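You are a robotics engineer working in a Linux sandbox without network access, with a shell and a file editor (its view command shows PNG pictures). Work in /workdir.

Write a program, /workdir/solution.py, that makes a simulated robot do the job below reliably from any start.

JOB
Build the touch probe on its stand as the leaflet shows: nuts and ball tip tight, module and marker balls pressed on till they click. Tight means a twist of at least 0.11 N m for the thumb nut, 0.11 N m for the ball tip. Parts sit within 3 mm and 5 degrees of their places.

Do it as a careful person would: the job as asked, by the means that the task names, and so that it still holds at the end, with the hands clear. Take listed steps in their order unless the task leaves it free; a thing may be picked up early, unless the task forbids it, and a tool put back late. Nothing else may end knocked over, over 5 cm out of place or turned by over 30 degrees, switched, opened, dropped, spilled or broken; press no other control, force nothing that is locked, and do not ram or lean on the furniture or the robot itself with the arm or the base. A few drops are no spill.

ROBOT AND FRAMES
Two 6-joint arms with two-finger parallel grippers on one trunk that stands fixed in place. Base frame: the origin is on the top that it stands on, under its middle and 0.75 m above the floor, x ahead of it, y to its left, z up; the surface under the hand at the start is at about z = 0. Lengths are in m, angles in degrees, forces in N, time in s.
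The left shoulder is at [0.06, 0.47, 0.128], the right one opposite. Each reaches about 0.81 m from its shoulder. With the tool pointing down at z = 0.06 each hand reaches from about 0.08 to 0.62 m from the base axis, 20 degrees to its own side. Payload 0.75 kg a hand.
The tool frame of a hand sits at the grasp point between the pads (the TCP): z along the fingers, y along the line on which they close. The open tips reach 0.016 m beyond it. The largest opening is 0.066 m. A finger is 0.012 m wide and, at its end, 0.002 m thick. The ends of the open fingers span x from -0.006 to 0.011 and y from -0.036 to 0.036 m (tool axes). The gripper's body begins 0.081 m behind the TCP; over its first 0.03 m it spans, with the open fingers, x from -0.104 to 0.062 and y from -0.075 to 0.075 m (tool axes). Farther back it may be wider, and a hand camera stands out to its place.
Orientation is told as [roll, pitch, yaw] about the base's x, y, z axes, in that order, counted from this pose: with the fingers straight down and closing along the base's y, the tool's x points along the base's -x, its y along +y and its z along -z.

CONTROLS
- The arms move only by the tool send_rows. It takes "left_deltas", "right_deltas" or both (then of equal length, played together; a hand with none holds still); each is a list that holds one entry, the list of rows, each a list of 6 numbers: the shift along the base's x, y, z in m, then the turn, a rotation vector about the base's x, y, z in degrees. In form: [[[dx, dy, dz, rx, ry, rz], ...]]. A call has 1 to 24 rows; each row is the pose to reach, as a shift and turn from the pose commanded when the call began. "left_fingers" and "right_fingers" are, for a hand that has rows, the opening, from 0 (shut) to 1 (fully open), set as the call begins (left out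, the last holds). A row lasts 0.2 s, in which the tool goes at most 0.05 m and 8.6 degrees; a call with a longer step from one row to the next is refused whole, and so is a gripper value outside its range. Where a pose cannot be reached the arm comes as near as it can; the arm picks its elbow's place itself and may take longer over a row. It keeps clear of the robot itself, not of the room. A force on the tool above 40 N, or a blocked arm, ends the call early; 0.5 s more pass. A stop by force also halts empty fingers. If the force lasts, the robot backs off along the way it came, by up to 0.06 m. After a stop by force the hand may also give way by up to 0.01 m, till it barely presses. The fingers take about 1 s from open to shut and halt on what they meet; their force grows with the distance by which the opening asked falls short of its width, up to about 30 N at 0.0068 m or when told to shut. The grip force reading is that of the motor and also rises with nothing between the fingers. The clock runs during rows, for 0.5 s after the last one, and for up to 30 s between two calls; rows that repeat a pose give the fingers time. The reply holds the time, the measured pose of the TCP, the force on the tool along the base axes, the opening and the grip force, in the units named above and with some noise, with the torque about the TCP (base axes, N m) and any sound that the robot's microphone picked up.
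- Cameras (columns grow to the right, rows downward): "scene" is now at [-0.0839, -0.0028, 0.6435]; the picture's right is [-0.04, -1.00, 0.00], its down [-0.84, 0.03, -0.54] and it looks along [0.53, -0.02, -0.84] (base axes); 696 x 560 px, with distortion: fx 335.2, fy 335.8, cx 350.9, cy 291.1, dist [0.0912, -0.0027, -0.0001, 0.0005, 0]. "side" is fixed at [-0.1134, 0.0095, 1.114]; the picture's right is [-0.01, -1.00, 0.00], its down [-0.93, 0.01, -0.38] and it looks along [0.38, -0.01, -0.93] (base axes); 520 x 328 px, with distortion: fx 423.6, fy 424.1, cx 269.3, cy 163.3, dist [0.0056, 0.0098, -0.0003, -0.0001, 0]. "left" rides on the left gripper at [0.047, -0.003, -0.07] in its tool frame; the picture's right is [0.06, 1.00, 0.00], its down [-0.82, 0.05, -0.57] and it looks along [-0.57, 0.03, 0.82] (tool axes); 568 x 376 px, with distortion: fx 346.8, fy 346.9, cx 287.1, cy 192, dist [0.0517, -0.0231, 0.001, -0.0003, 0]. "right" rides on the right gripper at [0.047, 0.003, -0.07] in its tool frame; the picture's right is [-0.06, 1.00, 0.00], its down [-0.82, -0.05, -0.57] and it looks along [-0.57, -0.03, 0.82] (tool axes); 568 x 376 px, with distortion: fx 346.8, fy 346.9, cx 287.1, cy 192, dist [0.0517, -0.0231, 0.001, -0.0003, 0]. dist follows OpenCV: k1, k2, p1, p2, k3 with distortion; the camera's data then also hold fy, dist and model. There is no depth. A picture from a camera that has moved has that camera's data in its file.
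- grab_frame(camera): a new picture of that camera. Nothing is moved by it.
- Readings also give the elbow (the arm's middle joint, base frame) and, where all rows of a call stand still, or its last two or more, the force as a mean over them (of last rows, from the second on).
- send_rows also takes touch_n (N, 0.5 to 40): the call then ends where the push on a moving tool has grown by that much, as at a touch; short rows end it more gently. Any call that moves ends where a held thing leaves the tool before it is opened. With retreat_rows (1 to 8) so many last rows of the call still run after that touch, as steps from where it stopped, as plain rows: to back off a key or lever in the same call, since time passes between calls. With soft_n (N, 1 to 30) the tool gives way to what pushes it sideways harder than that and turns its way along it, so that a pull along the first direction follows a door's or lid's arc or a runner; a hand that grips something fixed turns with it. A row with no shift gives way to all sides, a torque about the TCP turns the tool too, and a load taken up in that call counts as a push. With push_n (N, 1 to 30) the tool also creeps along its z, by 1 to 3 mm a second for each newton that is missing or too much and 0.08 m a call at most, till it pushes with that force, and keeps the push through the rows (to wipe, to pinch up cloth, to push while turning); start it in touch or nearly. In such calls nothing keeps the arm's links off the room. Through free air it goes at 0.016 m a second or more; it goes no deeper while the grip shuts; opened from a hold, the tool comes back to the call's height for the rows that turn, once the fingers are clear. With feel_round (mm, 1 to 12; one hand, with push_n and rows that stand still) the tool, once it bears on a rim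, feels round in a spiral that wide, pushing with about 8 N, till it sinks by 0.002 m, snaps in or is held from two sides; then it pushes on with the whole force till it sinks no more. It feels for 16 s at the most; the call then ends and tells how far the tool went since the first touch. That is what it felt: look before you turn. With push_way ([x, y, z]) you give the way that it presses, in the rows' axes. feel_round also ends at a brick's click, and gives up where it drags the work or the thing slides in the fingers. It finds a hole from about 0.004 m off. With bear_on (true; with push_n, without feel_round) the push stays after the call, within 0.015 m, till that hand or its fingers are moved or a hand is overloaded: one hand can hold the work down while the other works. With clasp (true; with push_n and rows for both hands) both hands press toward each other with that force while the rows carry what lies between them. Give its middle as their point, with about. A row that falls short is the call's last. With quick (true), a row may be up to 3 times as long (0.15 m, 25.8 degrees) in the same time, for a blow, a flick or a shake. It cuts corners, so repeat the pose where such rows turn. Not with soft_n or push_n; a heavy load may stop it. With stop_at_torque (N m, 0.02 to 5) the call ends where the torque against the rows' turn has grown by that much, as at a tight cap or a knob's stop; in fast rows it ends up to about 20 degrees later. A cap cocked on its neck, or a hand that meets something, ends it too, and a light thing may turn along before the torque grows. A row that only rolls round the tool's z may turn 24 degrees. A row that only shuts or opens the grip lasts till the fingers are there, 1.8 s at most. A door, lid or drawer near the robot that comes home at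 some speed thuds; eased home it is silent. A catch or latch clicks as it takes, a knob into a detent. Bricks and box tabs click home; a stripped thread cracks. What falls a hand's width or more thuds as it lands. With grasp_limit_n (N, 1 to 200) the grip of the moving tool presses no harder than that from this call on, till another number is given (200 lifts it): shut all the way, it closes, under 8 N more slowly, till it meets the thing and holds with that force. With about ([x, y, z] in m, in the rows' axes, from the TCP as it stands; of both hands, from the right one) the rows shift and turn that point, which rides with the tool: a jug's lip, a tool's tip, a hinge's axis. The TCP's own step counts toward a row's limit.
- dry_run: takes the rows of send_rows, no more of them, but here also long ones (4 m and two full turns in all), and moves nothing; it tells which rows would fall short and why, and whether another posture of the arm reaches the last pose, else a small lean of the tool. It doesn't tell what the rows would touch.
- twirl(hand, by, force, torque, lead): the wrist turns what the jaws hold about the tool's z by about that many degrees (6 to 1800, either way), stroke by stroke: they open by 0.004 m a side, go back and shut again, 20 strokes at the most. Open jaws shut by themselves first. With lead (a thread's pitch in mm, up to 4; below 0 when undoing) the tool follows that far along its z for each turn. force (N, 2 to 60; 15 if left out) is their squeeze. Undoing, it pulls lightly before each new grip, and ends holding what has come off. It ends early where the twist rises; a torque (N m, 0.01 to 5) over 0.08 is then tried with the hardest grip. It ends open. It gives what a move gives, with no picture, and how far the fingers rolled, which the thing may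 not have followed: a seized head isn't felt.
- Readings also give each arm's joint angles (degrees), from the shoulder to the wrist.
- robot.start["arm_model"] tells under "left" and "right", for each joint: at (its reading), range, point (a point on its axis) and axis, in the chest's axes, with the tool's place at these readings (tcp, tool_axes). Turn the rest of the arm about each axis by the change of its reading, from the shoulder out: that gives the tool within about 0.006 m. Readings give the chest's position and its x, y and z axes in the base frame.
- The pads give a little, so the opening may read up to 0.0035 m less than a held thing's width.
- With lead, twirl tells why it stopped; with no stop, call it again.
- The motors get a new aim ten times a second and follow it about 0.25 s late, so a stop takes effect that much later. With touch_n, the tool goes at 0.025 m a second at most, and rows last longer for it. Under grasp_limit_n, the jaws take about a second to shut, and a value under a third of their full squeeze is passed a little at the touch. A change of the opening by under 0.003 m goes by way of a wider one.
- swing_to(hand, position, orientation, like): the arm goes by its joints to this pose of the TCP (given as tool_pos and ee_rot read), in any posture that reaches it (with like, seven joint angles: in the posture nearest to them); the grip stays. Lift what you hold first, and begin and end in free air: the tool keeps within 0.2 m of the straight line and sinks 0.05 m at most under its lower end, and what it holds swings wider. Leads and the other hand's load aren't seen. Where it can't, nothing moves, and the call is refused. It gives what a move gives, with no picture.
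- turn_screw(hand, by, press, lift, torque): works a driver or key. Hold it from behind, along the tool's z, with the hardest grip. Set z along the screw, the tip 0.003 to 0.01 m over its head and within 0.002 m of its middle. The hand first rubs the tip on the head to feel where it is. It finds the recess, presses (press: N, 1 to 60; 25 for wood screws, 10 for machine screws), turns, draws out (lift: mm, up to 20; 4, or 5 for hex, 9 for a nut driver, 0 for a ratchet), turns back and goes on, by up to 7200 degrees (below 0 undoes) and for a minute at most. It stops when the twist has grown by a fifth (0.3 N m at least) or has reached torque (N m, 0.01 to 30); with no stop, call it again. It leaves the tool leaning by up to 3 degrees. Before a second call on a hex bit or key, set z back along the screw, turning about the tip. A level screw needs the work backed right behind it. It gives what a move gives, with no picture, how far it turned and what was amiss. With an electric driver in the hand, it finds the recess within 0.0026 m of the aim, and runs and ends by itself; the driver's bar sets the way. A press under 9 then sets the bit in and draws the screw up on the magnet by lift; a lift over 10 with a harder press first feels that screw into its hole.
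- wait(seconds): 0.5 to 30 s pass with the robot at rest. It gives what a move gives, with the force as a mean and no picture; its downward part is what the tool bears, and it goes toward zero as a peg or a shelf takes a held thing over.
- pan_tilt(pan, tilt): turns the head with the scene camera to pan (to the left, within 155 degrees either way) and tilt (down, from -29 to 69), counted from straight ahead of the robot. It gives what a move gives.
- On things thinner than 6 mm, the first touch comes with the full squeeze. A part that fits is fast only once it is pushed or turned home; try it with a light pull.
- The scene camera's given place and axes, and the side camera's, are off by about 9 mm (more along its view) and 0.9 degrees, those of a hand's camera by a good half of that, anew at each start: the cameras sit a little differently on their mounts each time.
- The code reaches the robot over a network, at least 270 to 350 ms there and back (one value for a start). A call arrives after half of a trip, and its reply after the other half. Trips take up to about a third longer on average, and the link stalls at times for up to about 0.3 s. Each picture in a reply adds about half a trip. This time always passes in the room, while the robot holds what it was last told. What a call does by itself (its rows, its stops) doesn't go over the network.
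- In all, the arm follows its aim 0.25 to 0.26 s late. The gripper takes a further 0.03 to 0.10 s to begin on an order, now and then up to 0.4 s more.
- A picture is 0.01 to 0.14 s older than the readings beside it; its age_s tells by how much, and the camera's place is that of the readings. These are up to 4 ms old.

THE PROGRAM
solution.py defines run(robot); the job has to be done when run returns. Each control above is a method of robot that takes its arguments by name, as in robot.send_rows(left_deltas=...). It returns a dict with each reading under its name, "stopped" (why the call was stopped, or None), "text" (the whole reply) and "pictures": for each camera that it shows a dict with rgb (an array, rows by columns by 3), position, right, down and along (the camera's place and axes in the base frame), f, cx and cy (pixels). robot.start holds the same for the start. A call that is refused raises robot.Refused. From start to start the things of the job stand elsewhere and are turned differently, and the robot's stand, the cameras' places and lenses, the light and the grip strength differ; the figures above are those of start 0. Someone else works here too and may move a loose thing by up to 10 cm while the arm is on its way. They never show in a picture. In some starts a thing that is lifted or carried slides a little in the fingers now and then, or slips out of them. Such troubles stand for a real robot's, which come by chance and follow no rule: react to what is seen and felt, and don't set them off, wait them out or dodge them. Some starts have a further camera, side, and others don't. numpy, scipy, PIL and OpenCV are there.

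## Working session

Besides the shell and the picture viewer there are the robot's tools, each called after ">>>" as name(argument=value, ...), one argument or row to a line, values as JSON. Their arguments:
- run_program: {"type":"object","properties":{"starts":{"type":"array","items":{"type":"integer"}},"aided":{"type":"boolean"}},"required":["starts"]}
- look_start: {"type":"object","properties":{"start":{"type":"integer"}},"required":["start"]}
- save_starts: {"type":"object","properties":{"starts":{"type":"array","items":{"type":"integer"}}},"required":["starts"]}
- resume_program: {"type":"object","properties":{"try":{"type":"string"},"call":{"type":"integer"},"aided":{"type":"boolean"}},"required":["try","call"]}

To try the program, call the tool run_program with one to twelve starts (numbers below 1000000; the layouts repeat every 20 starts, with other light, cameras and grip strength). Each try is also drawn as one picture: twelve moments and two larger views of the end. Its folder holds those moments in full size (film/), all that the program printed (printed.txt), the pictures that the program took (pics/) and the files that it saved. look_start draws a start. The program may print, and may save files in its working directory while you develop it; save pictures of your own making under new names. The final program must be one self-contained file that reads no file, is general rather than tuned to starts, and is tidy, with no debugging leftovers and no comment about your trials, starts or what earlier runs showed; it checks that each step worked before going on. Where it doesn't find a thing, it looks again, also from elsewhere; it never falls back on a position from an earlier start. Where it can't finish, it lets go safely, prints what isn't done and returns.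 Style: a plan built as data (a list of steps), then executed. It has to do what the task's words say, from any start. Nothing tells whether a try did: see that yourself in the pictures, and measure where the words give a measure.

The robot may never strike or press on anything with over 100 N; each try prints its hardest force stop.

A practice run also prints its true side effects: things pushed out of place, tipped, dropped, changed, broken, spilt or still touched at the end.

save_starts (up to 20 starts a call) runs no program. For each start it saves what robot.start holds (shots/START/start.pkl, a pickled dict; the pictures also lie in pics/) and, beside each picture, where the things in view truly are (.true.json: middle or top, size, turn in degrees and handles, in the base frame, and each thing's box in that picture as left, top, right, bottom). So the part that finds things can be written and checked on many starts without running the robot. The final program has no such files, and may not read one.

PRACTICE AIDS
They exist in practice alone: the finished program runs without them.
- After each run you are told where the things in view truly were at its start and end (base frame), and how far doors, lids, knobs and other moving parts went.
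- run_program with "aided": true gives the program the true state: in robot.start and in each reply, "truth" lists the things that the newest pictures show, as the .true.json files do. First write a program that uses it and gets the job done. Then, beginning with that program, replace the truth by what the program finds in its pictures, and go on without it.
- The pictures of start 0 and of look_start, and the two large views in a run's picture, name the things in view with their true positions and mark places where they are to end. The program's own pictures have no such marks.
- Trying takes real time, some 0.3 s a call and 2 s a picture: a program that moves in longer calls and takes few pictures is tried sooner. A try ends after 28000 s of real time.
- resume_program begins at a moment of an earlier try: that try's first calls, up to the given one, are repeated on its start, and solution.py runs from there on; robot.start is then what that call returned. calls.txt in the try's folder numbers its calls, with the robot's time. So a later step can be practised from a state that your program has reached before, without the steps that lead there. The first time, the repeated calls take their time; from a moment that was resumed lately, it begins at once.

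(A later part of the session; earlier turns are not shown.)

```bash
cd /workdir && wc -l src/*.py dev/*.py && ls
```

```text
   119 src/a_geom.py
   170 src/b_solids.py
    98 src/c_parts.py
   201 src/d_vision.py
   243 src/e_arm.py
   140 src/f_world.py
   101 src/g_calibrate.py
   175 src/h_survey.py
   106 src/i_inspect.py
   141 src/j_grasp.py
   202 src/k_place.py
    58 src/l_screw.py
   135 src/m_plan.py
    92 dev/calib.py
    12 dev/calls.py
     9 dev/check.py
     8 dev/ed.py
    39 dev/explore2.py
    37 dev/explore_lib.py
    12 dev/found.py
    15 dev/fric.py
    10 dev/gap.py
   107 dev/hooks.py
    11 dev/joints.py
    30 dev/kin.py
    18 dev/lag.py
     5 dev/lands.py
    10 dev/m_ident.py
     1 dev/m_none.py
     8 dev/m_survey.py
     5 dev/m_top.py
    29 dev/m_x.py
    18 dev/resume.py
    47 dev/show.py
    15 dev/slips.py
    38 dev/sum.py
    15 dev/t_detect.py
    12 dev/twist.py
    23 dev/util.py
    14 dev/v_load.py
    14 dev/v_miss.py
    11 dev/v_zoom.py
  2554 total
build.py
dev
pics
runs
shots
solution.py
src
start0
tmp
```

```bash
cd /workdir && cat src/a_geom.py src/b_solids.py src/c_parts.py
```

```text
"""Builds the touch probe on its stand, as the leaflet shows.

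Lengths are in millimetres and angles in degrees; poses are 4 x 4 matrices.
"""
import itertools
from collections import namedtuple
from copy import copy
from dataclasses import dataclass
from functools import cached_property, lru_cache
from operator import attrgetter

import cv2
import numpy as np
from scipy.optimize import least_squares
from scipy.spatial.transform import Rotation

# ---------------------------------------------------------------- poses

X, Y, Z = np.eye(3)
RAD = np.pi / 180


def unit(v):
    return v / np.maximum(np.linalg.norm(v, axis=-1, keepdims=True), 1e-12)


def norm(v):
    return np.linalg.norm(v, axis=-1)


def wrap(angle, period=360.0):
    return (angle + period / 2) % period - period / 2


def shift(x=0.0, y=0.0, z=0.0):
    pose = np.eye(4)
    pose[:3, 3] = x, y, z
    return pose


def turn(rotvec):
    pose = np.eye(4)
    pose[:3, :3] = cv2.Rodrigues(np.asarray(rotvec, float) * RAD)[0]
    return pose


def spun(axis, angle):
    """A turn about the x, y or z axis, given by its index."""
    pose, i, j = np.eye(4), (axis + 1) % 3, (axis + 2) % 3
    pose[i, i] = pose[j, j] = np.cos(angle * RAD)
    pose[j, i] = np.sin(angle * RAD)
    pose[i, j] = -pose[j, i]
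    return pose


def nudge(step):
    """The pose of a shift followed by a rotation vector."""
    return shift(*step[:3]) @ turn(step[3:6])


def inv(pose):
    back = np.eye(4)
    back[:3, :3] = pose[:3, :3].T
    back[:3, 3] = -pose[:3, 3] @ pose[:3, :3]
    return back


def moved(pose, points):
    return np.asarray(points, float) @ pose[:3, :3].T + pose[:3, 3]


def rotvec(pose):
    return Rotation.from_matrix(pose[:3, :3]).as_rotvec(degrees=True)


def step_between(start, end):
    """Shift and rotation vector, in base axes, that lead from one pose to another."""
    return np.r_[end[:3, 3] - start[:3, 3], rotvec(end @ inv(start))]


def stepped(start, step):
    end = turn(step[3:]) @ start
    end[:3, 3] = start[:3, 3] + step[:3]
    return end


def about(point, step):
    """The motion, in base axes, that turns about a point and shifts it."""
    return shift(*point) @ nudge(step) @ shift(*-point)


def frame(origin, z_axis, x_hint=X):
    """A pose with the given z axis, its x axis as near as can be to the hint."""
    z_axis = unit(np.asarray(z_axis, float))
    y_axis = np.cross(z_axis, x_hint)
    y_axis = unit(y_axis if np.linalg.norm(y_axis) > 1e-3 else np.cross(z_axis, np.roll(x_hint, 1)))
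    pose = shift(*origin)
    pose[:3, :3] = np.c_[np.cross(y_axis, z_axis), y_axis, z_axis]
    return pose


def heading(angle):
    angle = np.asarray(angle, float) * RAD
    return np.stack([np.cos(angle), np.sin(angle), 0 * angle], -1)


def bearing(v):
    return np.arctan2(v[1], v[0]) / RAD


def angle_between(a, b):
    return np.arccos(np.clip(unit(a) @ unit(b), -1, 1)) / RAD


def tilt(pose):
    return angle_between(pose[:3, 2], Z)


DOWN = turn(180 * Y)
from a_geom import *

# ---------------------------------------------------------------- solids
# A solid is convex and of one colour. It has bounding planes, patches (points on its surface, with
# normals as long as the area they stand for), and it gives points and tangents on its edges.


def samples(length):
    """How many points stand for an edge of this length."""
    return int(min(max(round(2.2 * length ** 0.75), 2), 110))


def line_points(start, end):
    count = samples(norm(end - start))
    share = (np.arange(count)[:, None] + 0.5) / count
    return np.hstack([start + share * (end - start), 0 * share + unit(end - start)])


def circle_points(centre, radius, axes=np.eye(3)):
    angles = np.linspace(0, 360, samples(6.3 * radius), endpoint=False)
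    return np.hstack([centre + radius * heading(angles) @ axes.T, heading(angles + 90) @ axes.T])


def outside(across, along):
    """The distance from a solid, given the distances from its side and from its nearer end."""
    return np.hypot(np.maximum(across, 0), np.maximum(along, 0)) + np.minimum(np.maximum(across, along), 0)


class Cone:
    """An upright cylinder or truncated cone."""

    def __init__(self, colour, radius, low, high, top_radius=None, at=(0, 0), rims=(0, 1), bevel=0.25):
        self.colour, self.radii = colour, (radius, top_radius or radius)
        self.ends = np.array([[at[0], at[1], low], [at[0], at[1], high]], float)
        self.slope = (self.radii[0] - self.radii[1]) / (high - low)
        self.rims = [circle_points(self.ends[i] + (1 - 2 * i) * bevel * Z, self.radii[i] - bevel) for i in rims]
        around = heading(np.arange(0, 360, 10 if radius > 20 else 20))
        self.corners = np.concatenate([end + r * around for end, r in zip(self.ends, self.radii)])
        normals = unit(around + self.slope * Z)
        offsets = -np.sum(normals * (self.ends[0] + np.cos(np.pi / len(around)) * radius * around), 1)
        self.planes = np.r_[np.c_[normals, offsets], [[0, 0, -1, low], [0, 0, 1, -high]]]
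        share = np.pi / len(around)
        self.patches = np.concatenate(
            [np.c_[self.ends.mean(0) + np.mean(self.radii) * around, normals * 2 * share * radius * (high - low)]]
            + [np.c_[end + 0.75 * r * around, 0 * around + way * share * r * r]
               for end, r, way in zip(self.ends, self.radii, (-Z, Z))])

    def edges(self, eye):
        sight = eye - self.ends[0]
        graze = (self.radii[0] - self.slope * sight[2]) / max(np.hypot(*sight[:2]), 1e-6)
        if abs(graze) >= 1:
            return self.rims
        sides = heading(bearing(sight) + np.array([-1, 1]) * np.arccos(graze) / RAD)
        return self.rims + [line_points(*(self.ends + np.outer(self.radii, side))) for side in sides]

    def distance(self, points):
        low, high = self.ends[:, 2]
        radius = self.radii[0] - self.slope * (np.clip(points[..., 2], low, high) - low)
        return outside(norm(points[..., :2] - self.ends[0, :2]) - radius,
                       np.maximum(low - points[..., 2], points[..., 2] - high))


class Ball:
    def __init__(self, colour, radius, height):
        self.colour, self.radius, self.centre = colour, radius, height * Z
        level = np.linspace(-1, 1, 90)[:, None]
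        normals = heading(137.5 * np.arange(90)) * np.sqrt(1 - level ** 2) + level * Z
        self.corners = self.centre + radius * normals
        self.planes = np.c_[normals, -normals @ self.centre - 0.96 * radius]
        self.patches = np.c_[self.corners, normals * 4 * np.pi * radius ** 2 / 45][::2]

    def edges(self, eye):
        sight = eye - self.centre
        share = min(self.radius ** 2 / (sight @ sight), 0.9)
        return [circle_points(self.centre + share * sight, self.radius * np.sqrt(1 - share),
                              frame((0, 0, 0), sight)[:3, :3])]

    def distance(self, points):
        return norm(points - self.centre) - self.radius


class Prism:
    """An upright prism on a convex outline that runs anticlockwise."""

    def __init__(self, colour, outline, low, high, sides=None):
        self.colour, self.low, self.high = colour, low, high
        foot, top = outline + low * Z, outline + high * Z
        self.corners = np.r_[foot, top]
        runs = np.roll(outline, -1, 0) - outline
        normals = unit(np.cross(runs, Z))
        self.planes = np.r_[np.c_[normals, -np.sum(normals * foot, 1)], [[0, 0, -1, low], [0, 0, 1, -high]]]
        lines = [(ring[i], ring[i] + runs[i]) for ring in (foot, top) for i in sides or range(len(ring))]
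        self.lines = [np.concatenate([line_points(*ends) for ends in lines + ([] if sides else [*zip(foot, top)])])]
        middle = outline.mean(0)
        wedges = np.cross(outline - middle, runs) / 6
        self.patches = np.concatenate([
            np.r_[np.c_[spots + (low + high) / 2 * Z, np.cross(runs, Z) * (high - low) / 3],
                  np.c_[0.7 * spots + 0.3 * middle + high * Z, wedges],
                  np.c_[0.7 * spots + 0.3 * middle + low * Z, -wedges]]
            for spots in (outline + share * runs for share in (0.2, 0.5, 0.8))])

    def edges(self, eye):
        return self.lines

    def distance(self, points):
        return outside((points @ self.planes[:-2, :3].T + self.planes[:-2, 3]).max(-1),
                       np.maximum(self.low - points[..., 2], points[..., 2] - self.high))


def oblong(length, width, at=(0, 0), angle=0):
    corners = np.array([[-1, -1, 0], [1, -1, 0], [1, 1, 0], [-1, 1, 0]]) * [length / 2, width / 2, 0]
    return moved(spun(2, angle), corners + [at[0], at[1], 0])


def hexagon(flats):
    return heading(np.arange(6) * 60) * flats / 3 ** 0.5


def rim(radius, height, at=(0, 0)):
    return circle_points(np.array([at[0], at[1], height], float), radius)


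def border(outline, height):
    return np.concatenate([line_points(a + height * Z, b + height * Z)
                           for a, b in zip(outline, np.roll(outline, -1, 0))])


class Shape:
    """A rigid thing: solids, and marks on them such as the rims of holes."""

    def __init__(self, solids, marks=(), creases=0.35, faint=()):
        self.creases = creases  # the weight of an edge that isn't on its solid's outline
        self.faint = faint  # the indices of the solids that mirror their surroundings and hardly show
        self.solids, self.marks = list(solids), np.concatenate([np.zeros((0, 6)), *marks])
        self.corners = np.concatenate([solid.corners for solid in self.solids])
        self.patches = np.concatenate([solid.patches for solid in self.solids])
        self.colours = np.concatenate([[solid.colour] * len(solid.patches) for solid in self.solids])
        self.height = self.corners[:, 2].max()
        self.radius = norm(self.corners[:, :2]).max()
        self.middle = Z * (self.height + self.corners[:, 2].min()) / 2
        self.size = norm(self.corners - self.middle).max()

    def entered(self, eye, points, margin=-0.35):
        """Where the rays from the eye through the points enter each solid, grown by the margin: 1 is at the point."""
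        found = []
        for solid in self.solids:
            rate = solid.planes[:, :3] @ (points - eye).T + 1e-9
            cross = (margin - solid.planes[:, :3] @ eye - solid.planes[:, 3])[:, None] / rate
            enter = np.maximum(np.where(rate < 0, cross, 0).max(0), 0)
            found.append(np.where(enter < np.where(rate > 0, cross, np.inf).min(0), enter, np.inf))
        return np.array(found)

    def aspect(self, eye):
        """What an eye sees: edges with their weights, and patches with their areas and colours."""
        groups = [np.concatenate([np.zeros((0, 6)), *solid.edges(eye)]) for solid in self.solids]
        owners = np.repeat(np.arange(len(groups)), [len(group) for group in groups])
        edges = np.concatenate(groups + [self.marks])
        facing = np.sum(unit(eye - self.patches[:, :3]) * self.patches[:, 3:], 1)
        front = np.flatnonzero(facing > 0.25 * norm(self.patches[:, 3:]))
        entered = self.entered(eye, np.r_[edges, self.patches[front]][:, :3])
        on_outline = np.isinf(entered[owners, np.arange(len(owners))])
        weights = np.where(on_outline, 1, self.creases) * np.where(np.isin(owners, self.faint), 0.3, 1)
        weights = np.r_[weights, np.ones(len(self.marks))]
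        edge_seen, patch_seen = np.split(entered.min(0) > 1, [len(edges)])
        edge_seen, front = edge_seen & (weights > 0), front[patch_seen]
        return edges[edge_seen], weights[edge_seen], self.patches[front, :3], facing[front], self.colours[front]

    def distance(self, points):
        """Each point's distance from the shape; below zero inside it."""
        return np.min([solid.distance(points) for solid in self.solids], 0)
from b_solids import *

# ---------------------------------------------------------------- the parts of the probe
# Each part's frame lies at its foot, with z along its axis as it is built in.

DARK, METAL, WHITE, TEAL, GREEN, RED, BRASS, BLUE, WOOD = range(9)
THIRDS = (0, 120, 240)
STUDS = [36 * heading(angle) for angle in THIRDS]
POCKETS = [34 * heading(angle + 60) for angle in THIRDS]
PINS = [50 * heading(angle) for angle in THIRDS]
Hold = namedtuple("Hold", "width spot direction", defaults=[0])  # direction: that of the fingers' closing line


@dataclass(eq=False)
class Kind:
    name: str
    shape: Shape
    period: int = 0  # the turn about its axis after which it looks the same; 0 if it is round
    holds: tuple = ()
    rests: tuple = (0,)  # the tilts at which it can rest on a table
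    steady: int = 12  # the tilt from which it is sure to fall back on its foot
    reversible: bool = False

    @property
    def bulky(self):
        return self.shape.radius > 30


STAND = Kind("stand", Shape(
    [Prism(DARK, oblong(129.4, 129.4), 2.4, 13.4), Cone(METAL, 48.1, 25.8, 36.1)]
    + [Cone(METAL, 2.85, 36, 83, at=stud, rims=()) for stud in STUDS]
    + [Cone(METAL, 2.85, 83, 84.2, 1.9, at=stud, rims=(1,), bevel=0) for stud in STUDS],
    [border(oblong(9.2, 19.1), 36)], creases=0), 360)
MODULE = Kind("amplifier module", Shape(
    [Prism(GREEN, oblong(19.7, 25.7), 6.1, 22.9), Prism(DARK, oblong(7.8, 18), 0, 6.1)],
    [border(oblong(9.2, 9.8), 23)]), 180, (Hold(20, 18 * Z), Hold(26, 18 * Z, 90)), (0, 90, 180, 45))
RING = Kind("sensor ring", Shape(
    [Cone(DARK, 48, 0, 12)],
    [rim(20, 12)] + [rim(3.45, 12, stud) for stud in STUDS] + [rim(10.45, 12, pocket) for pocket in POCKETS]),
    120, (Hold(28, 7 * Z - 34 * X),), (0, 180), 65)
CELL = Kind("load cell", Shape(
    [Cone(METAL, 10, 0, 6, rims=(0,)), Cone(BLUE, 10, 6, 10.3, rims=(0,), bevel=0),
     Cone(METAL, 10, 10.3, 11.7, rims=(1,)), Cone(METAL, 3.4, 11.7, 14, rims=(1,))], creases=1, faint=(0, 3)),
    0, (Hold(20, 9.6 * Z),), (0, 90, 180), 30)
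PLATE = Kind("tool plate", Shape(
    [Cone(METAL, 48, 0, 7), Cone(METAL, 13, 7, 19), Prism(METAL, hexagon(10), 19, 82),
     Cone(METAL, 3, 82, 93, rims=(1,))],
    [rim(3.5, 7, stud) for stud in STUDS]), 120, (Hold(10, 46 * Z, 90), Hold(10, 62 * Z, 90)), (0, 117), 50)
BUSH = Kind("spring bush", Shape([Cone(TEAL, 8, 0, 10)], [rim(3.4, 0), rim(3.4, 10)]),
            0, (Hold(16, 7 * Z),), (0, 90), 30, reversible=True)
NUT = Kind("thumb nut", Shape([Cone(BRASS, 6.8, 0, 4, rims=(0,)), Cone(BRASS, 10, 4, 15)], [rim(3.5, 0), rim(3.5, 15)]),
           0, (Hold(20, 10 * Z),), (0, 90, 180), 22)
STEM = Kind("probe stem", Shape([Cone(RED, 10, 0, 55)], [rim(6, 0), rim(6, 55)]),
            0, (Hold(20, 36 * Z),), (0, 90), reversible=True)
STAR = Kind("marker star", Shape(
    [Cone(METAL, 13.4, 0, 8, bevel=0)]
    + [Prism(METAL, oblong(47, 12, (35.5, 0), angle), 0, 8, sides=(0, 1, 2)) for angle in THIRDS]
    + [Cone(METAL, 2, 8, 14, at=pin, rims=(1,)) for pin in PINS],
    [border(hexagon(10.7), 8)]), 120, (Hold(12, 5.5 * Z + 21 * X, 90),), (0, 180), 65)
TIP = Kind("ball tip", Shape(
    [Cone(METAL, 11, 0, 14), Cone(METAL, 10, 14, 18.7, 3.85, rims=()), Cone(METAL, 3.85, 18.7, 33, rims=()),
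     Ball(WHITE, 8, 39.2)], [rim(3.5, 0)], creases=0.8, faint=(2,)), 0, (Hold(22, 8.5 * Z),), (0, 95), 22)
MARKER = Kind("marker ball", Shape([Cone(DARK, 6.1, 0, 9.5, rims=(0,)), Ball(WHITE, 8, 14.8)]),
              0, (Hold(16, 12 * Z),), (0, 83))
BOARD = Kind("board", Shape([Prism(WOOD, oblong(269.4, 269.4), 0, 8)], creases=0), 90)
PEGS = (Kind("pegs of kit A", Shape([Prism(DARK, oblong(25, 38, (-60, 70)), 8, 15),
                                     Cone(METAL, 4.5, 8, 18, at=(-60, -55))]), 360),
        Kind("pegs of kit B", Shape([Cone(METAL, 2.4, 8, 14, at=(x, y)) for x in (20, -35) for y in (100, 52.5, 5)]
                                    + [Cone(METAL, 5, 8, 20, at=(20, -85))]), 360))
KIT = {RING: 1, PLATE: 1, STAR: 1, MODULE: 1, STEM: 1, BUSH: 3, NUT: 3, TIP: 1, CELL: 3, MARKER: 3}


@dataclass(eq=False)
class Thing:
    kind: Kind
    pose: np.ndarray
    score: float = 1.0
    seat: object = None  # where on the stand it is built in
    tries: int = 0  # how often a hand has gone for it

    @property
    def middle(self):
        return moved(self.pose, self.kind.shape.middle)

    @property
    def bottom(self):
        return moved(self.pose, self.kind.shape.corners)[:, 2].min()

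    @property
    def top(self):
        return moved(self.pose, self.kind.shape.corners)[:, 2].max()

    def distance(self, points):
        return self.kind.shape.distance(moved(inv(self.pose), points))

    def hides(self, eye, points, margin):
        back = inv(self.pose)
        return self.kind.shape.entered(moved(back, eye), moved(back, points), margin).min(0) < 0.99
```

```bash
cd /workdir && cat src/e_arm.py src/f_world.py
```

```text
from d_vision import *

# ---------------------------------------------------------------- arms
# Joint angles are counted from the arm stretched level along the base's x axis: waist, shoulder,
# elbow, forearm roll, wrist pitch and wrist roll.

JOINT_LOW = np.array([-165, -175, 21, -165, 14, -165])
JOINT_HIGH = np.array([165, -12, 141, 165, 121, 165])
STICTION = np.array([0.09, 0.75, 0.2, 0.12, 0.1, 0.1])  # how far a moving joint trails its command
SAG = np.array([0, -0.8, -0.4, 0, 0, 0])  # how far the command has to lead a joint for the arm's weight
STIFFNESS = np.array([43, 265, 227, 78, 37, 10.4])  # newton metres to the radian
LIFTING, SWING = np.array([0, -2, 0, 0, 0, 0]), np.array([0.5, 0, -0.6, 0.6, 0.9, 0.6])
LANDING_LAG = -np.sign(LIFTING + SWING) * STICTION
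ROLL = np.eye(6)[5]
WIDEST = 66.0
FINGER_TIP = 15.5
TOUCH = 5.5  # the upward force, in newtons, that is more than the joints' friction
ROW_UNITS = np.array([0.001, 0.001, 0.001, 1, 1, 1])


class Mishap(Exception):
    """A move was stopped, or the hand lost what it held."""


class Linkage:
    """The kinematics of one arm."""

    def __init__(self, start, side):
        model = start["arm_model"][side]
        points = 1000 * (np.array(model["point"] + [model["tcp"]]) + start["chest position"])[[1, 3, 5, 7]]
        self.shoulder = points[0]
        self.upper, self.fore, self.hand = np.linalg.norm(np.diff(points, axis=0), axis=1)

    def frames(self, q):
        elbow = shift(*self.shoulder) @ spun(2, q[0]) @ spun(1, q[1]) @ shift(self.upper)
        wrist = elbow @ spun(1, q[2]) @ shift(self.fore)
        tool = wrist @ spun(0, q[3]) @ spun(1, q[4]) @ spun(0, q[5]) @ shift(self.hand) @ spun(1, 90)
        return elbow, wrist, tool

    def tool(self, q):
        return self.frames(q)[2]

    def solve(self, pose):
        """The joint angles for a tool pose, with the elbow up; they may lie outside the joints' range."""
        reach = pose[:3, 3] - self.hand * pose[:3, 2] - self.shoulder
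        bend = np.arccos(np.clip((reach @ reach - self.upper ** 2 - self.fore ** 2)
                                 / (2 * self.upper * self.fore), -1, 1))
        rise = (np.arctan2(reach[2], np.hypot(*reach[:2]))
                + np.arctan2(self.fore * np.sin(bend), self.upper + self.fore * np.cos(bend)))
        rest = spun(1, (rise - bend) / RAD) @ spun(2, -bearing(reach)) @ pose @ spun(1, -90)
        return np.array([bearing(reach) * RAD, -rise, bend, np.arctan2(rest[1, 0], -rest[2, 0]),
                         np.arccos(np.clip(rest[0, 0], -1, 1)), np.arctan2(rest[0, 1], rest[0, 2])]) / RAD

    def leeway(self, q):
        """About how many degrees the joints are from the end of their range or from the arm's own base."""
        spare = np.minimum(q - JOINT_LOW, JOINT_HIGH - q).min()
        if spare < 0:
            return spare
        point = self.tool(q)[:3, 3]
        return min(spare, (norm(point - np.r_[self.shoulder[:2], min(point[2], 100)]) - 134) / 3)


@lru_cache(maxsize=None)
def hand_balls(opening):
    """Balls (centre and radius, in the tool's frame) that fill the hand."""
    finger = []
    for depth, count in ((1.2, 4), (4, 4), (8, 4), (13, 4), (19, 3), (27, 3), (37, 3), (50, 3), (68, 2)):
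        radius, inner = 0.9 + 0.175 * min(depth, 58), opening / 2 + 0.1 * min(depth, 50)
        back, front = -1.5 - 0.365 * min(depth, 58), 8.4 + 0.28 * min(depth, 58)
        for size, number in [(radius, count)] + [(2.5, 2)] * (radius > 3):
            finger += [[x, inner + size, FINGER_TIP - depth, size] for x in np.linspace(back + size, front - size, number)]
    rail = [[x, y, -97, 16] for x in (-7, 7) for y in range(-60, 61, 20)]
    camera = [[49, 0, -74, 19], [63, -14, -66, 9], [63, 14, -66, 9], [35, 0, -92, 10]]
    bracket = [[-50, 0, -120, 20], [-84, -9, -114, 22], [-84, 9, -114, 22]]
    wrist = [[0, 0, z, 34] for z in (-130, -165, -200)]
    return np.r_[finger, np.array(finger) * [1, -1, 1, 1], rail, camera, bracket, wrist]


class Arm:
    """One arm with its hand camera. Poses are true ones: the readings as corrected by calibration."""

    def __init__(self, robot, side):
        self.robot, self.side = robot, side
        self.linkage = Linkage(robot.start, side)
        self.read(robot.start)
        self.sag, self.landings = SAG, 0
        self.aim, self.astray = self.q + SAG, True  # the commanded joint angles, and whether the robot's differ
        self.given_mount = inv(self.linkage.tool(self.q)) @ Picture(robot.start["pictures"][side]).pose
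        self.set_errors(np.zeros(18))
        self.load, self.grip = None, None
        self.casts = []

    def set_errors(self, errors):
        """Takes the errors of the joints' zeros, of the camera's mount and of the shoulder's place."""
        self.offsets = errors[:6]
        self.mount = self.given_mount @ nudge(errors[6:12])
        self.footing = about(self.linkage.shoulder, errors[12:])

    def tool(self, q):
        return self.footing @ self.linkage.tool(q + self.offsets)

    def solve(self, pose):
        return self.linkage.solve(inv(self.footing) @ pose) - self.offsets

    def nearest(self, pose):
        """Joint angles within their range that come near to a pose."""
        q = self.solve(pose)
        return np.clip(q + max(JOINT_LOW[2] - q[2], 0) * np.array([0, -0.5, 1, 0, -0.5, 0]), JOINT_LOW, JOINT_HIGH)

    @property
    def pose(self):
        return self.tool(self.q)

    @property
    def holding(self):
        return self.load is not None and self.opening > 3

    @property
    def yaw(self):
        """The way in which the hand camera looks."""
        return bearing(-self.pose[:3, 0])

    def balls(self, q, opening):
        """Balls that fill the hand and the forearm at these joint angles."""
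        elbow, wrist, tool = (self.footing @ link for link in self.linkage.frames(q + self.offsets))
        hand = hand_balls(round(opening))
        forearm = np.c_[np.linspace(elbow[:3, 3], wrist[:3, 3], 6)[2:-1], np.full(3, 38)]
        return np.r_[np.c_[moved(tool, hand[:, :3]), hand[:, 3]], forearm]

    def read(self, reply):
        pose = shift(*(1000 * np.array(reply[self.side + "_tool_pos"])))
        pose[:3, :3] = Rotation.from_euler("xyz", reply[self.side + "_ee_rot"], degrees=True).as_matrix()
        self.q = self.linkage.solve(pose @ DOWN)
        self.opening = 1000 * reply[self.side + "_opening"]
        self.push = reply[self.side + "_ft_force"][2]
        self.twist = pose[:3, 2] @ reply[self.side + "_moment"]
        self.reply = reply

    def renew_aim(self):
        """Tells the robot the commanded pose, from which it counts the rows."""
        pose, self.astray = self.linkage.tool(self.aim), False
        angles = Rotation.from_matrix((pose @ inv(DOWN))[:3, :3]).as_euler("xyz", degrees=True)
        try:
            self.read(self.robot.swing_to(hand=self.side, position=(pose[:3, 3] / 1000).tolist(),
                                          orientation=angles.tolist(), like=self.reply[self.side + "_joint angles"]))
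        except self.robot.Refused:
            self.astray = True

    def send(self, aims, opening=None, **options):
        """Plays a list of commanded joint angles as rows; tells whether they ran without the stop asked for."""
        fingers = {} if opening is None else {self.side + "_fingers": float(np.clip(opening / WIDEST, 0, 1))}
        while len(aims):
            if self.astray:
                self.renew_aim()
            aims = [q for a, b in zip([self.aim, *aims], aims) for q in np.linspace(a, b, 1 + self.row_count(a, b))[1:]]
            start, batch, aims = self.linkage.tool(self.aim), aims[:24], aims[24:]
            rows = [(step_between(start, self.linkage.tool(aim)) * ROW_UNITS).tolist() for aim in batch]
            self.read(self.robot.send_rows(**{self.side + "_deltas": [rows]}, **fingers, **options))
            stopped, self.aim = self.reply["stopped"], batch[-1]
            if stopped or "out of reach" in self.reply["text"]:
                self.aim, self.astray = self.q + self.sag, True
            if (self.load and not self.holding) or (stopped and not options):
                raise Mishap
            if stopped:
                return False
        return True

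    def row_count(self, start, end):
        if np.allclose(start[:5], end[:5]):
            return 1 + int(abs(end[5] - start[5]) / 23)
        step = step_between(self.linkage.tool(start), self.linkage.tool(end))
        return 1 + int(max(norm(step[:3]) / 45, max(norm(step[3:]), np.abs(end - start).max() / 2) / 8.2))

    def paced(self, way, pace):
        """Rows along a way through joint angles, with a gentle start and end."""
        fine = np.concatenate([np.linspace(a, b, 12) for a, b in zip(way, way[1:])])
        poses = [self.linkage.tool(q) for q in fine]
        steps = np.array([step_between(a, b) for a, b in zip(poses, poses[1:])])
        length = np.r_[0, np.cumsum(np.maximum(norm(steps[:, :3]) / pace, norm(steps[:, 3:]) / 8) + 1e-9)]
        speeds = np.full(1, 0.25)
        while speeds.sum() < length[-1]:
            count = np.arange(len(speeds) + 1)
            speeds = np.minimum(np.minimum(0.4 * (count + 1), 0.3 * (count[::-1] + 0.7)), 1)
        marks = np.cumsum(speeds) * length[-1] / speeds.sum()
        return list(np.array([np.interp(marks, length, joint) for joint in fine.T]).T)

    def move(self, way, opening=None, pace=45.0):
        """Goes by way of the given joint angles, with commands that allow for the joints' friction."""
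        change = way[-1] - (self.q if len(way) == 1 else way[-2])
        lead = self.sag + np.where(np.abs(change) > 0.03, np.sign(change) * STICTION, 0)
        self.landings = 0
        self.send(self.paced([self.aim] + [q + lead for q in way], pace), opening)

    def back_off(self, offset, opening=None):
        """Goes a short way in a straight line."""
        shares = np.linspace(0, 1, 2 + int(norm(offset) / 14))
        self.move([self.nearest(shift(*(share * offset)) @ self.pose) for share in shares], opening, 12)

    def land(self, pose, opening=None, free=True):
        """Swings up and comes straight down to a pose; returns by how much the fingertips miss it.

        The joints then always arrive from the same side, so they lag much as they did the last time.
        Where the way may not be free, only the miss to the side tells of that lag.
        """
        rows = [self.nearest(shift(z=16 * share) @ pose) + share * LIFTING + self.sag + LANDING_LAG
                for share in (1, 0.7, 0.45, 0.27, 0.14, 0.06, 0)]
        self.send(rows[:1] * (1 if self.push < TOUCH - 1 else 4) + [rows[0] + SWING] * 2 + rows, opening)
        miss = moved(self.pose, FINGER_TIP * Z) - moved(pose, FINGER_TIP * Z)
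        self.landings += 1
        if free:
            self.sag = self.sag + max(self.landings ** -0.7, 0.4) * (self.nearest(pose) - self.q)
        else:
            self.sag = self.sag + 0.35 * (self.solve(shift(*-miss[:2].clip(-2, 2)) @ self.pose) - self.q)
        self.sag = self.sag.clip(-2.5, 2.5)
        return miss

    def lower(self, depth):
        """Goes on straight down."""
        way = [self.aim + self.solve(shift(z=-down) @ self.pose) - self.q for down in np.linspace(0, depth, 4)]
        self.send(self.paced(way, 5))

    def press(self, spot, force):
        """Presses down by so many newtons more with a spot of the tool."""
        heights = np.array([moved(self.tool(self.q + joint), spot)[2] for joint in 0.01 * np.eye(6)])
        levers = (heights - moved(self.pose, spot)[2]) / (0.01 * RAD) / 1000
        self.send(np.linspace(self.aim, self.aim - force * levers / STIFFNESS / RAD, 4)[1:])

    def relax(self):
        """Takes the strain out of the arm."""
        self.send(np.linspace(self.aim, self.q + self.sag, 4)[1:])

    def set_fingers(self, opening, **options):
        self.send([self.aim] * 2, opening, **options)

    def look(self):
        picture = Picture(self.robot.grab_frame(camera=self.side)["pictures"][self.side])
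        picture.arm, picture.q = self, self.linkage.solve(picture.pose @ inv(self.given_mount))
        self.q = picture.q
        picture.pose = self.pose @ self.mount
        picture.cover_fingers(self.pose, self.opening)
        self.casts = (self.casts + [picture.cast])[:15]
        picture.cast = np.median(self.casts, 0)
        return picture
from e_arm import *

# ---------------------------------------------------------------- the workplace

WORK_DEPTHS = (20, 110), (195, 218)  # heights, and the free room behind the stand's middle at each
MAST = Kind("mast", Shape([Cone(DARK, 58, 0, 25), Cone(DARK, 25, 25, 700)]))
ARM_BASE = Kind("arm base", Shape([Cone(DARK, 108, 0, 15), Cone(DARK, 75, 15, 150)]))
CAMERA, LINE_OF_SIGHT = np.array([47, 0, -70]), np.array([-0.53, 0, 0.848])  # in the tool's frame


def view_pose(point, yaw, lean, spot):
    """The tool pose that has a point at a spot of its frame. A lean above zero makes the camera look steeper."""
    return shift(*point) @ spun(2, yaw) @ spun(1, lean) @ DOWN @ shift(*-np.asarray(spot, float))


class World:
    """What stands where, and how to move among it."""

    def __init__(self, robot):
        self.robot = robot
        self.arms = [Arm(robot, side) for side in ("left", "right")]
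        self.fixtures = [Thing(MAST, np.eye(4))] + [Thing(ARM_BASE, shift(*arm.linkage.shoulder[:2]))
                                                    for arm in self.arms]
        self.stand, self.parts, self.boards = None, [], []
        self.phantoms = []  # things that weren't there on a closer look
        self.fallen = set()  # the kinds of which a part has been out of the hand where it wasn't meant to be
        self.leads = []  # places round which to look for missing parts
        self.busy = set(self.arms)
        self.chance = np.random.default_rng(0)

    @property
    def assembly(self):
        return [part for part in self.parts if part.seat or part is self.stand]

    @property
    def loose(self):
        return [part for part in self.parts if part not in self.assembly]

    def lacking(self, kind):
        return KIT[kind] - sum(part.kind is kind for part in self.parts)

    def lose(self, part):
        self.parts.remove(part)
        self.leads.append(part.middle)

    def host(self, seat):
        return next(part for part in self.assembly if part.kind is seat.host)

    def place(self, seat, height=0.0):
        return shift(z=height) @ self.host(seat).pose @ seat.pose

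    def whim(self, size):
        """A random amount, so that a thing tried again isn't tried in just the same way."""
        return self.chance.uniform(-size, size)

    def nearest_arm(self, point):
        return min(self.arms, key=lambda arm: norm(point - arm.linkage.shoulder))

    def floor(self, point):
        """The height of the table, board or level of the stand at a point."""
        column = point * [1, 1, 0] + np.arange(0, 65, 0.5)[:, None] * Z
        return max([0] + [column[thing.distance(column) < 0.2, 2].max(initial=0) for thing in self.boards + self.assembly
                          if max(norm((point - thing.middle)[:2]), 40) < thing.kind.shape.radius])

    def gaps(self, balls, ignore=()):
        """The gap between a set of balls and each thing near them, the table first."""
        gaps = [(balls[:, 2] - balls[:, 3]).min()]
        for thing in self.fixtures + self.boards + self.parts:
            near = balls[norm(balls[:, :3] - thing.middle) - balls[:, 3] < thing.kind.shape.size + 20]
            if len(near) and thing not in ignore:
                gaps.append((thing.distance(near[:, :3]) - near[:, 3]).min())
        return np.array(gaps)

    def overreach(self, balls):
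        """How far the balls that are low enough to meet something reach beyond the work area."""
        low = balls[balls[:, 2] - balls[:, 3] < 270]
        if self.stand is None or not len(low):
            return 0.0
        depths = low[:, 0] + low[:, 3] - self.stand.pose[0, 3]
        return max((depths - np.interp(low[:, 2], *WORK_DEPTHS)).max(), 0.0)

    def swept(self, arm, way, opening):
        """The balls of the hand and of its load all along a way."""
        stops = [way[0]] + [q for a, b in zip(way, way[1:])
                            for q in np.linspace(a, b, 2 + int(np.abs(b - a) @ [0.6, 0.6, 0.4, 0.3, 0.3, 0.1]))[1:]]
        balls = [arm.balls(q, opening) for q in stops]
        if arm.load:
            corners = moved(arm.grip, arm.load.kind.shape.corners[::3])
            balls += [np.c_[moved(arm.tool(q), corners), np.zeros(len(corners))] for q in stops]
        return np.concatenate(balls)

    def travel(self, arm, pose, opening=None):
        """Takes the tool to a pose by the lowest way that is clear, after parking the other arm."""
        for other in self.busy - {arm}:
            self.park(other)
        self.busy = {arm}
        self.fly(arm, pose, opening)

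    def park(self, arm):
        x, y, _ = arm.linkage.shoulder
        self.fly(arm, shift(x + 190, y, 260) @ DOWN)
        self.busy = self.busy - {arm}

    def fly(self, arm, pose, opening=None):
        ends = [arm.q, arm.nearest(pose)]
        widest, ignore = max(arm.opening, opening or 0), [arm.load]
        at_ends = np.concatenate([self.swept(arm, [q], widest) for q in ends])
        wanted = min(18, self.gaps(at_ends, ignore).min() - 2)
        heights = [arm.linkage.frames(q)[1][2, 3] for q in ends]
        for height in [0, *np.arange(min(heights) + 40, 480, 40), 480]:
            rise, fall = ([arm.nearest(shift(z=z) @ arm.tool(q))
                           for z in np.linspace(0, max(height - start, 0), 4)[1:] if z > 0]
                          for q, start in zip(ends, heights))
            way = [*rise, *fall[::-1], ends[1]]
            balls = self.swept(arm, [arm.q] + way, widest)
            if self.gaps(balls, ignore).min() >= wanted and self.overreach(balls) <= self.overreach(at_ends) + 8:
                break
        arm.move(way, opening)

    def viewpoint(self, arm, point, distance, yaw, lean, screens=()):
        """The reachable view of a point, past the screens, that is nearest to the wished yaw and lean, or None."""
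        options = sorted(itertools.product(range(-180, 180, 20), range(-50, 31, 10)),
                         key=lambda option: abs(option[0]) + 2.5 * abs(option[1] - lean))
        for turned, leaned in options:
            pose = view_pose(point, yaw + turned, leaned, CAMERA + distance * LINE_OF_SIGHT)
            q = arm.solve(pose)
            if arm.linkage.leeway(q) > 4 and not any(one.hides(moved(pose, CAMERA), point[None], 7) for one in screens):
                balls = arm.balls(q, WIDEST)
                if self.gaps(balls).min() > 14 and self.overreach(balls) <= self.overreach(np.r_[point, 10][None]):
                    return pose
        return self.viewpoint(arm, point, distance, yaw, lean) if screens else None

    def look_from(self, arm, pose):
        self.travel(arm, pose, WIDEST)
        return arm.look()

    def look_at(self, arm, point, distance, yaw, lean, screens=()):
        """A list that holds a picture of a point, or nothing if the arm has no view of it."""
        pose = self.viewpoint(arm, point, distance, yaw, lean, screens)
        return [] if pose is None else [self.look_from(arm, pose)]
```

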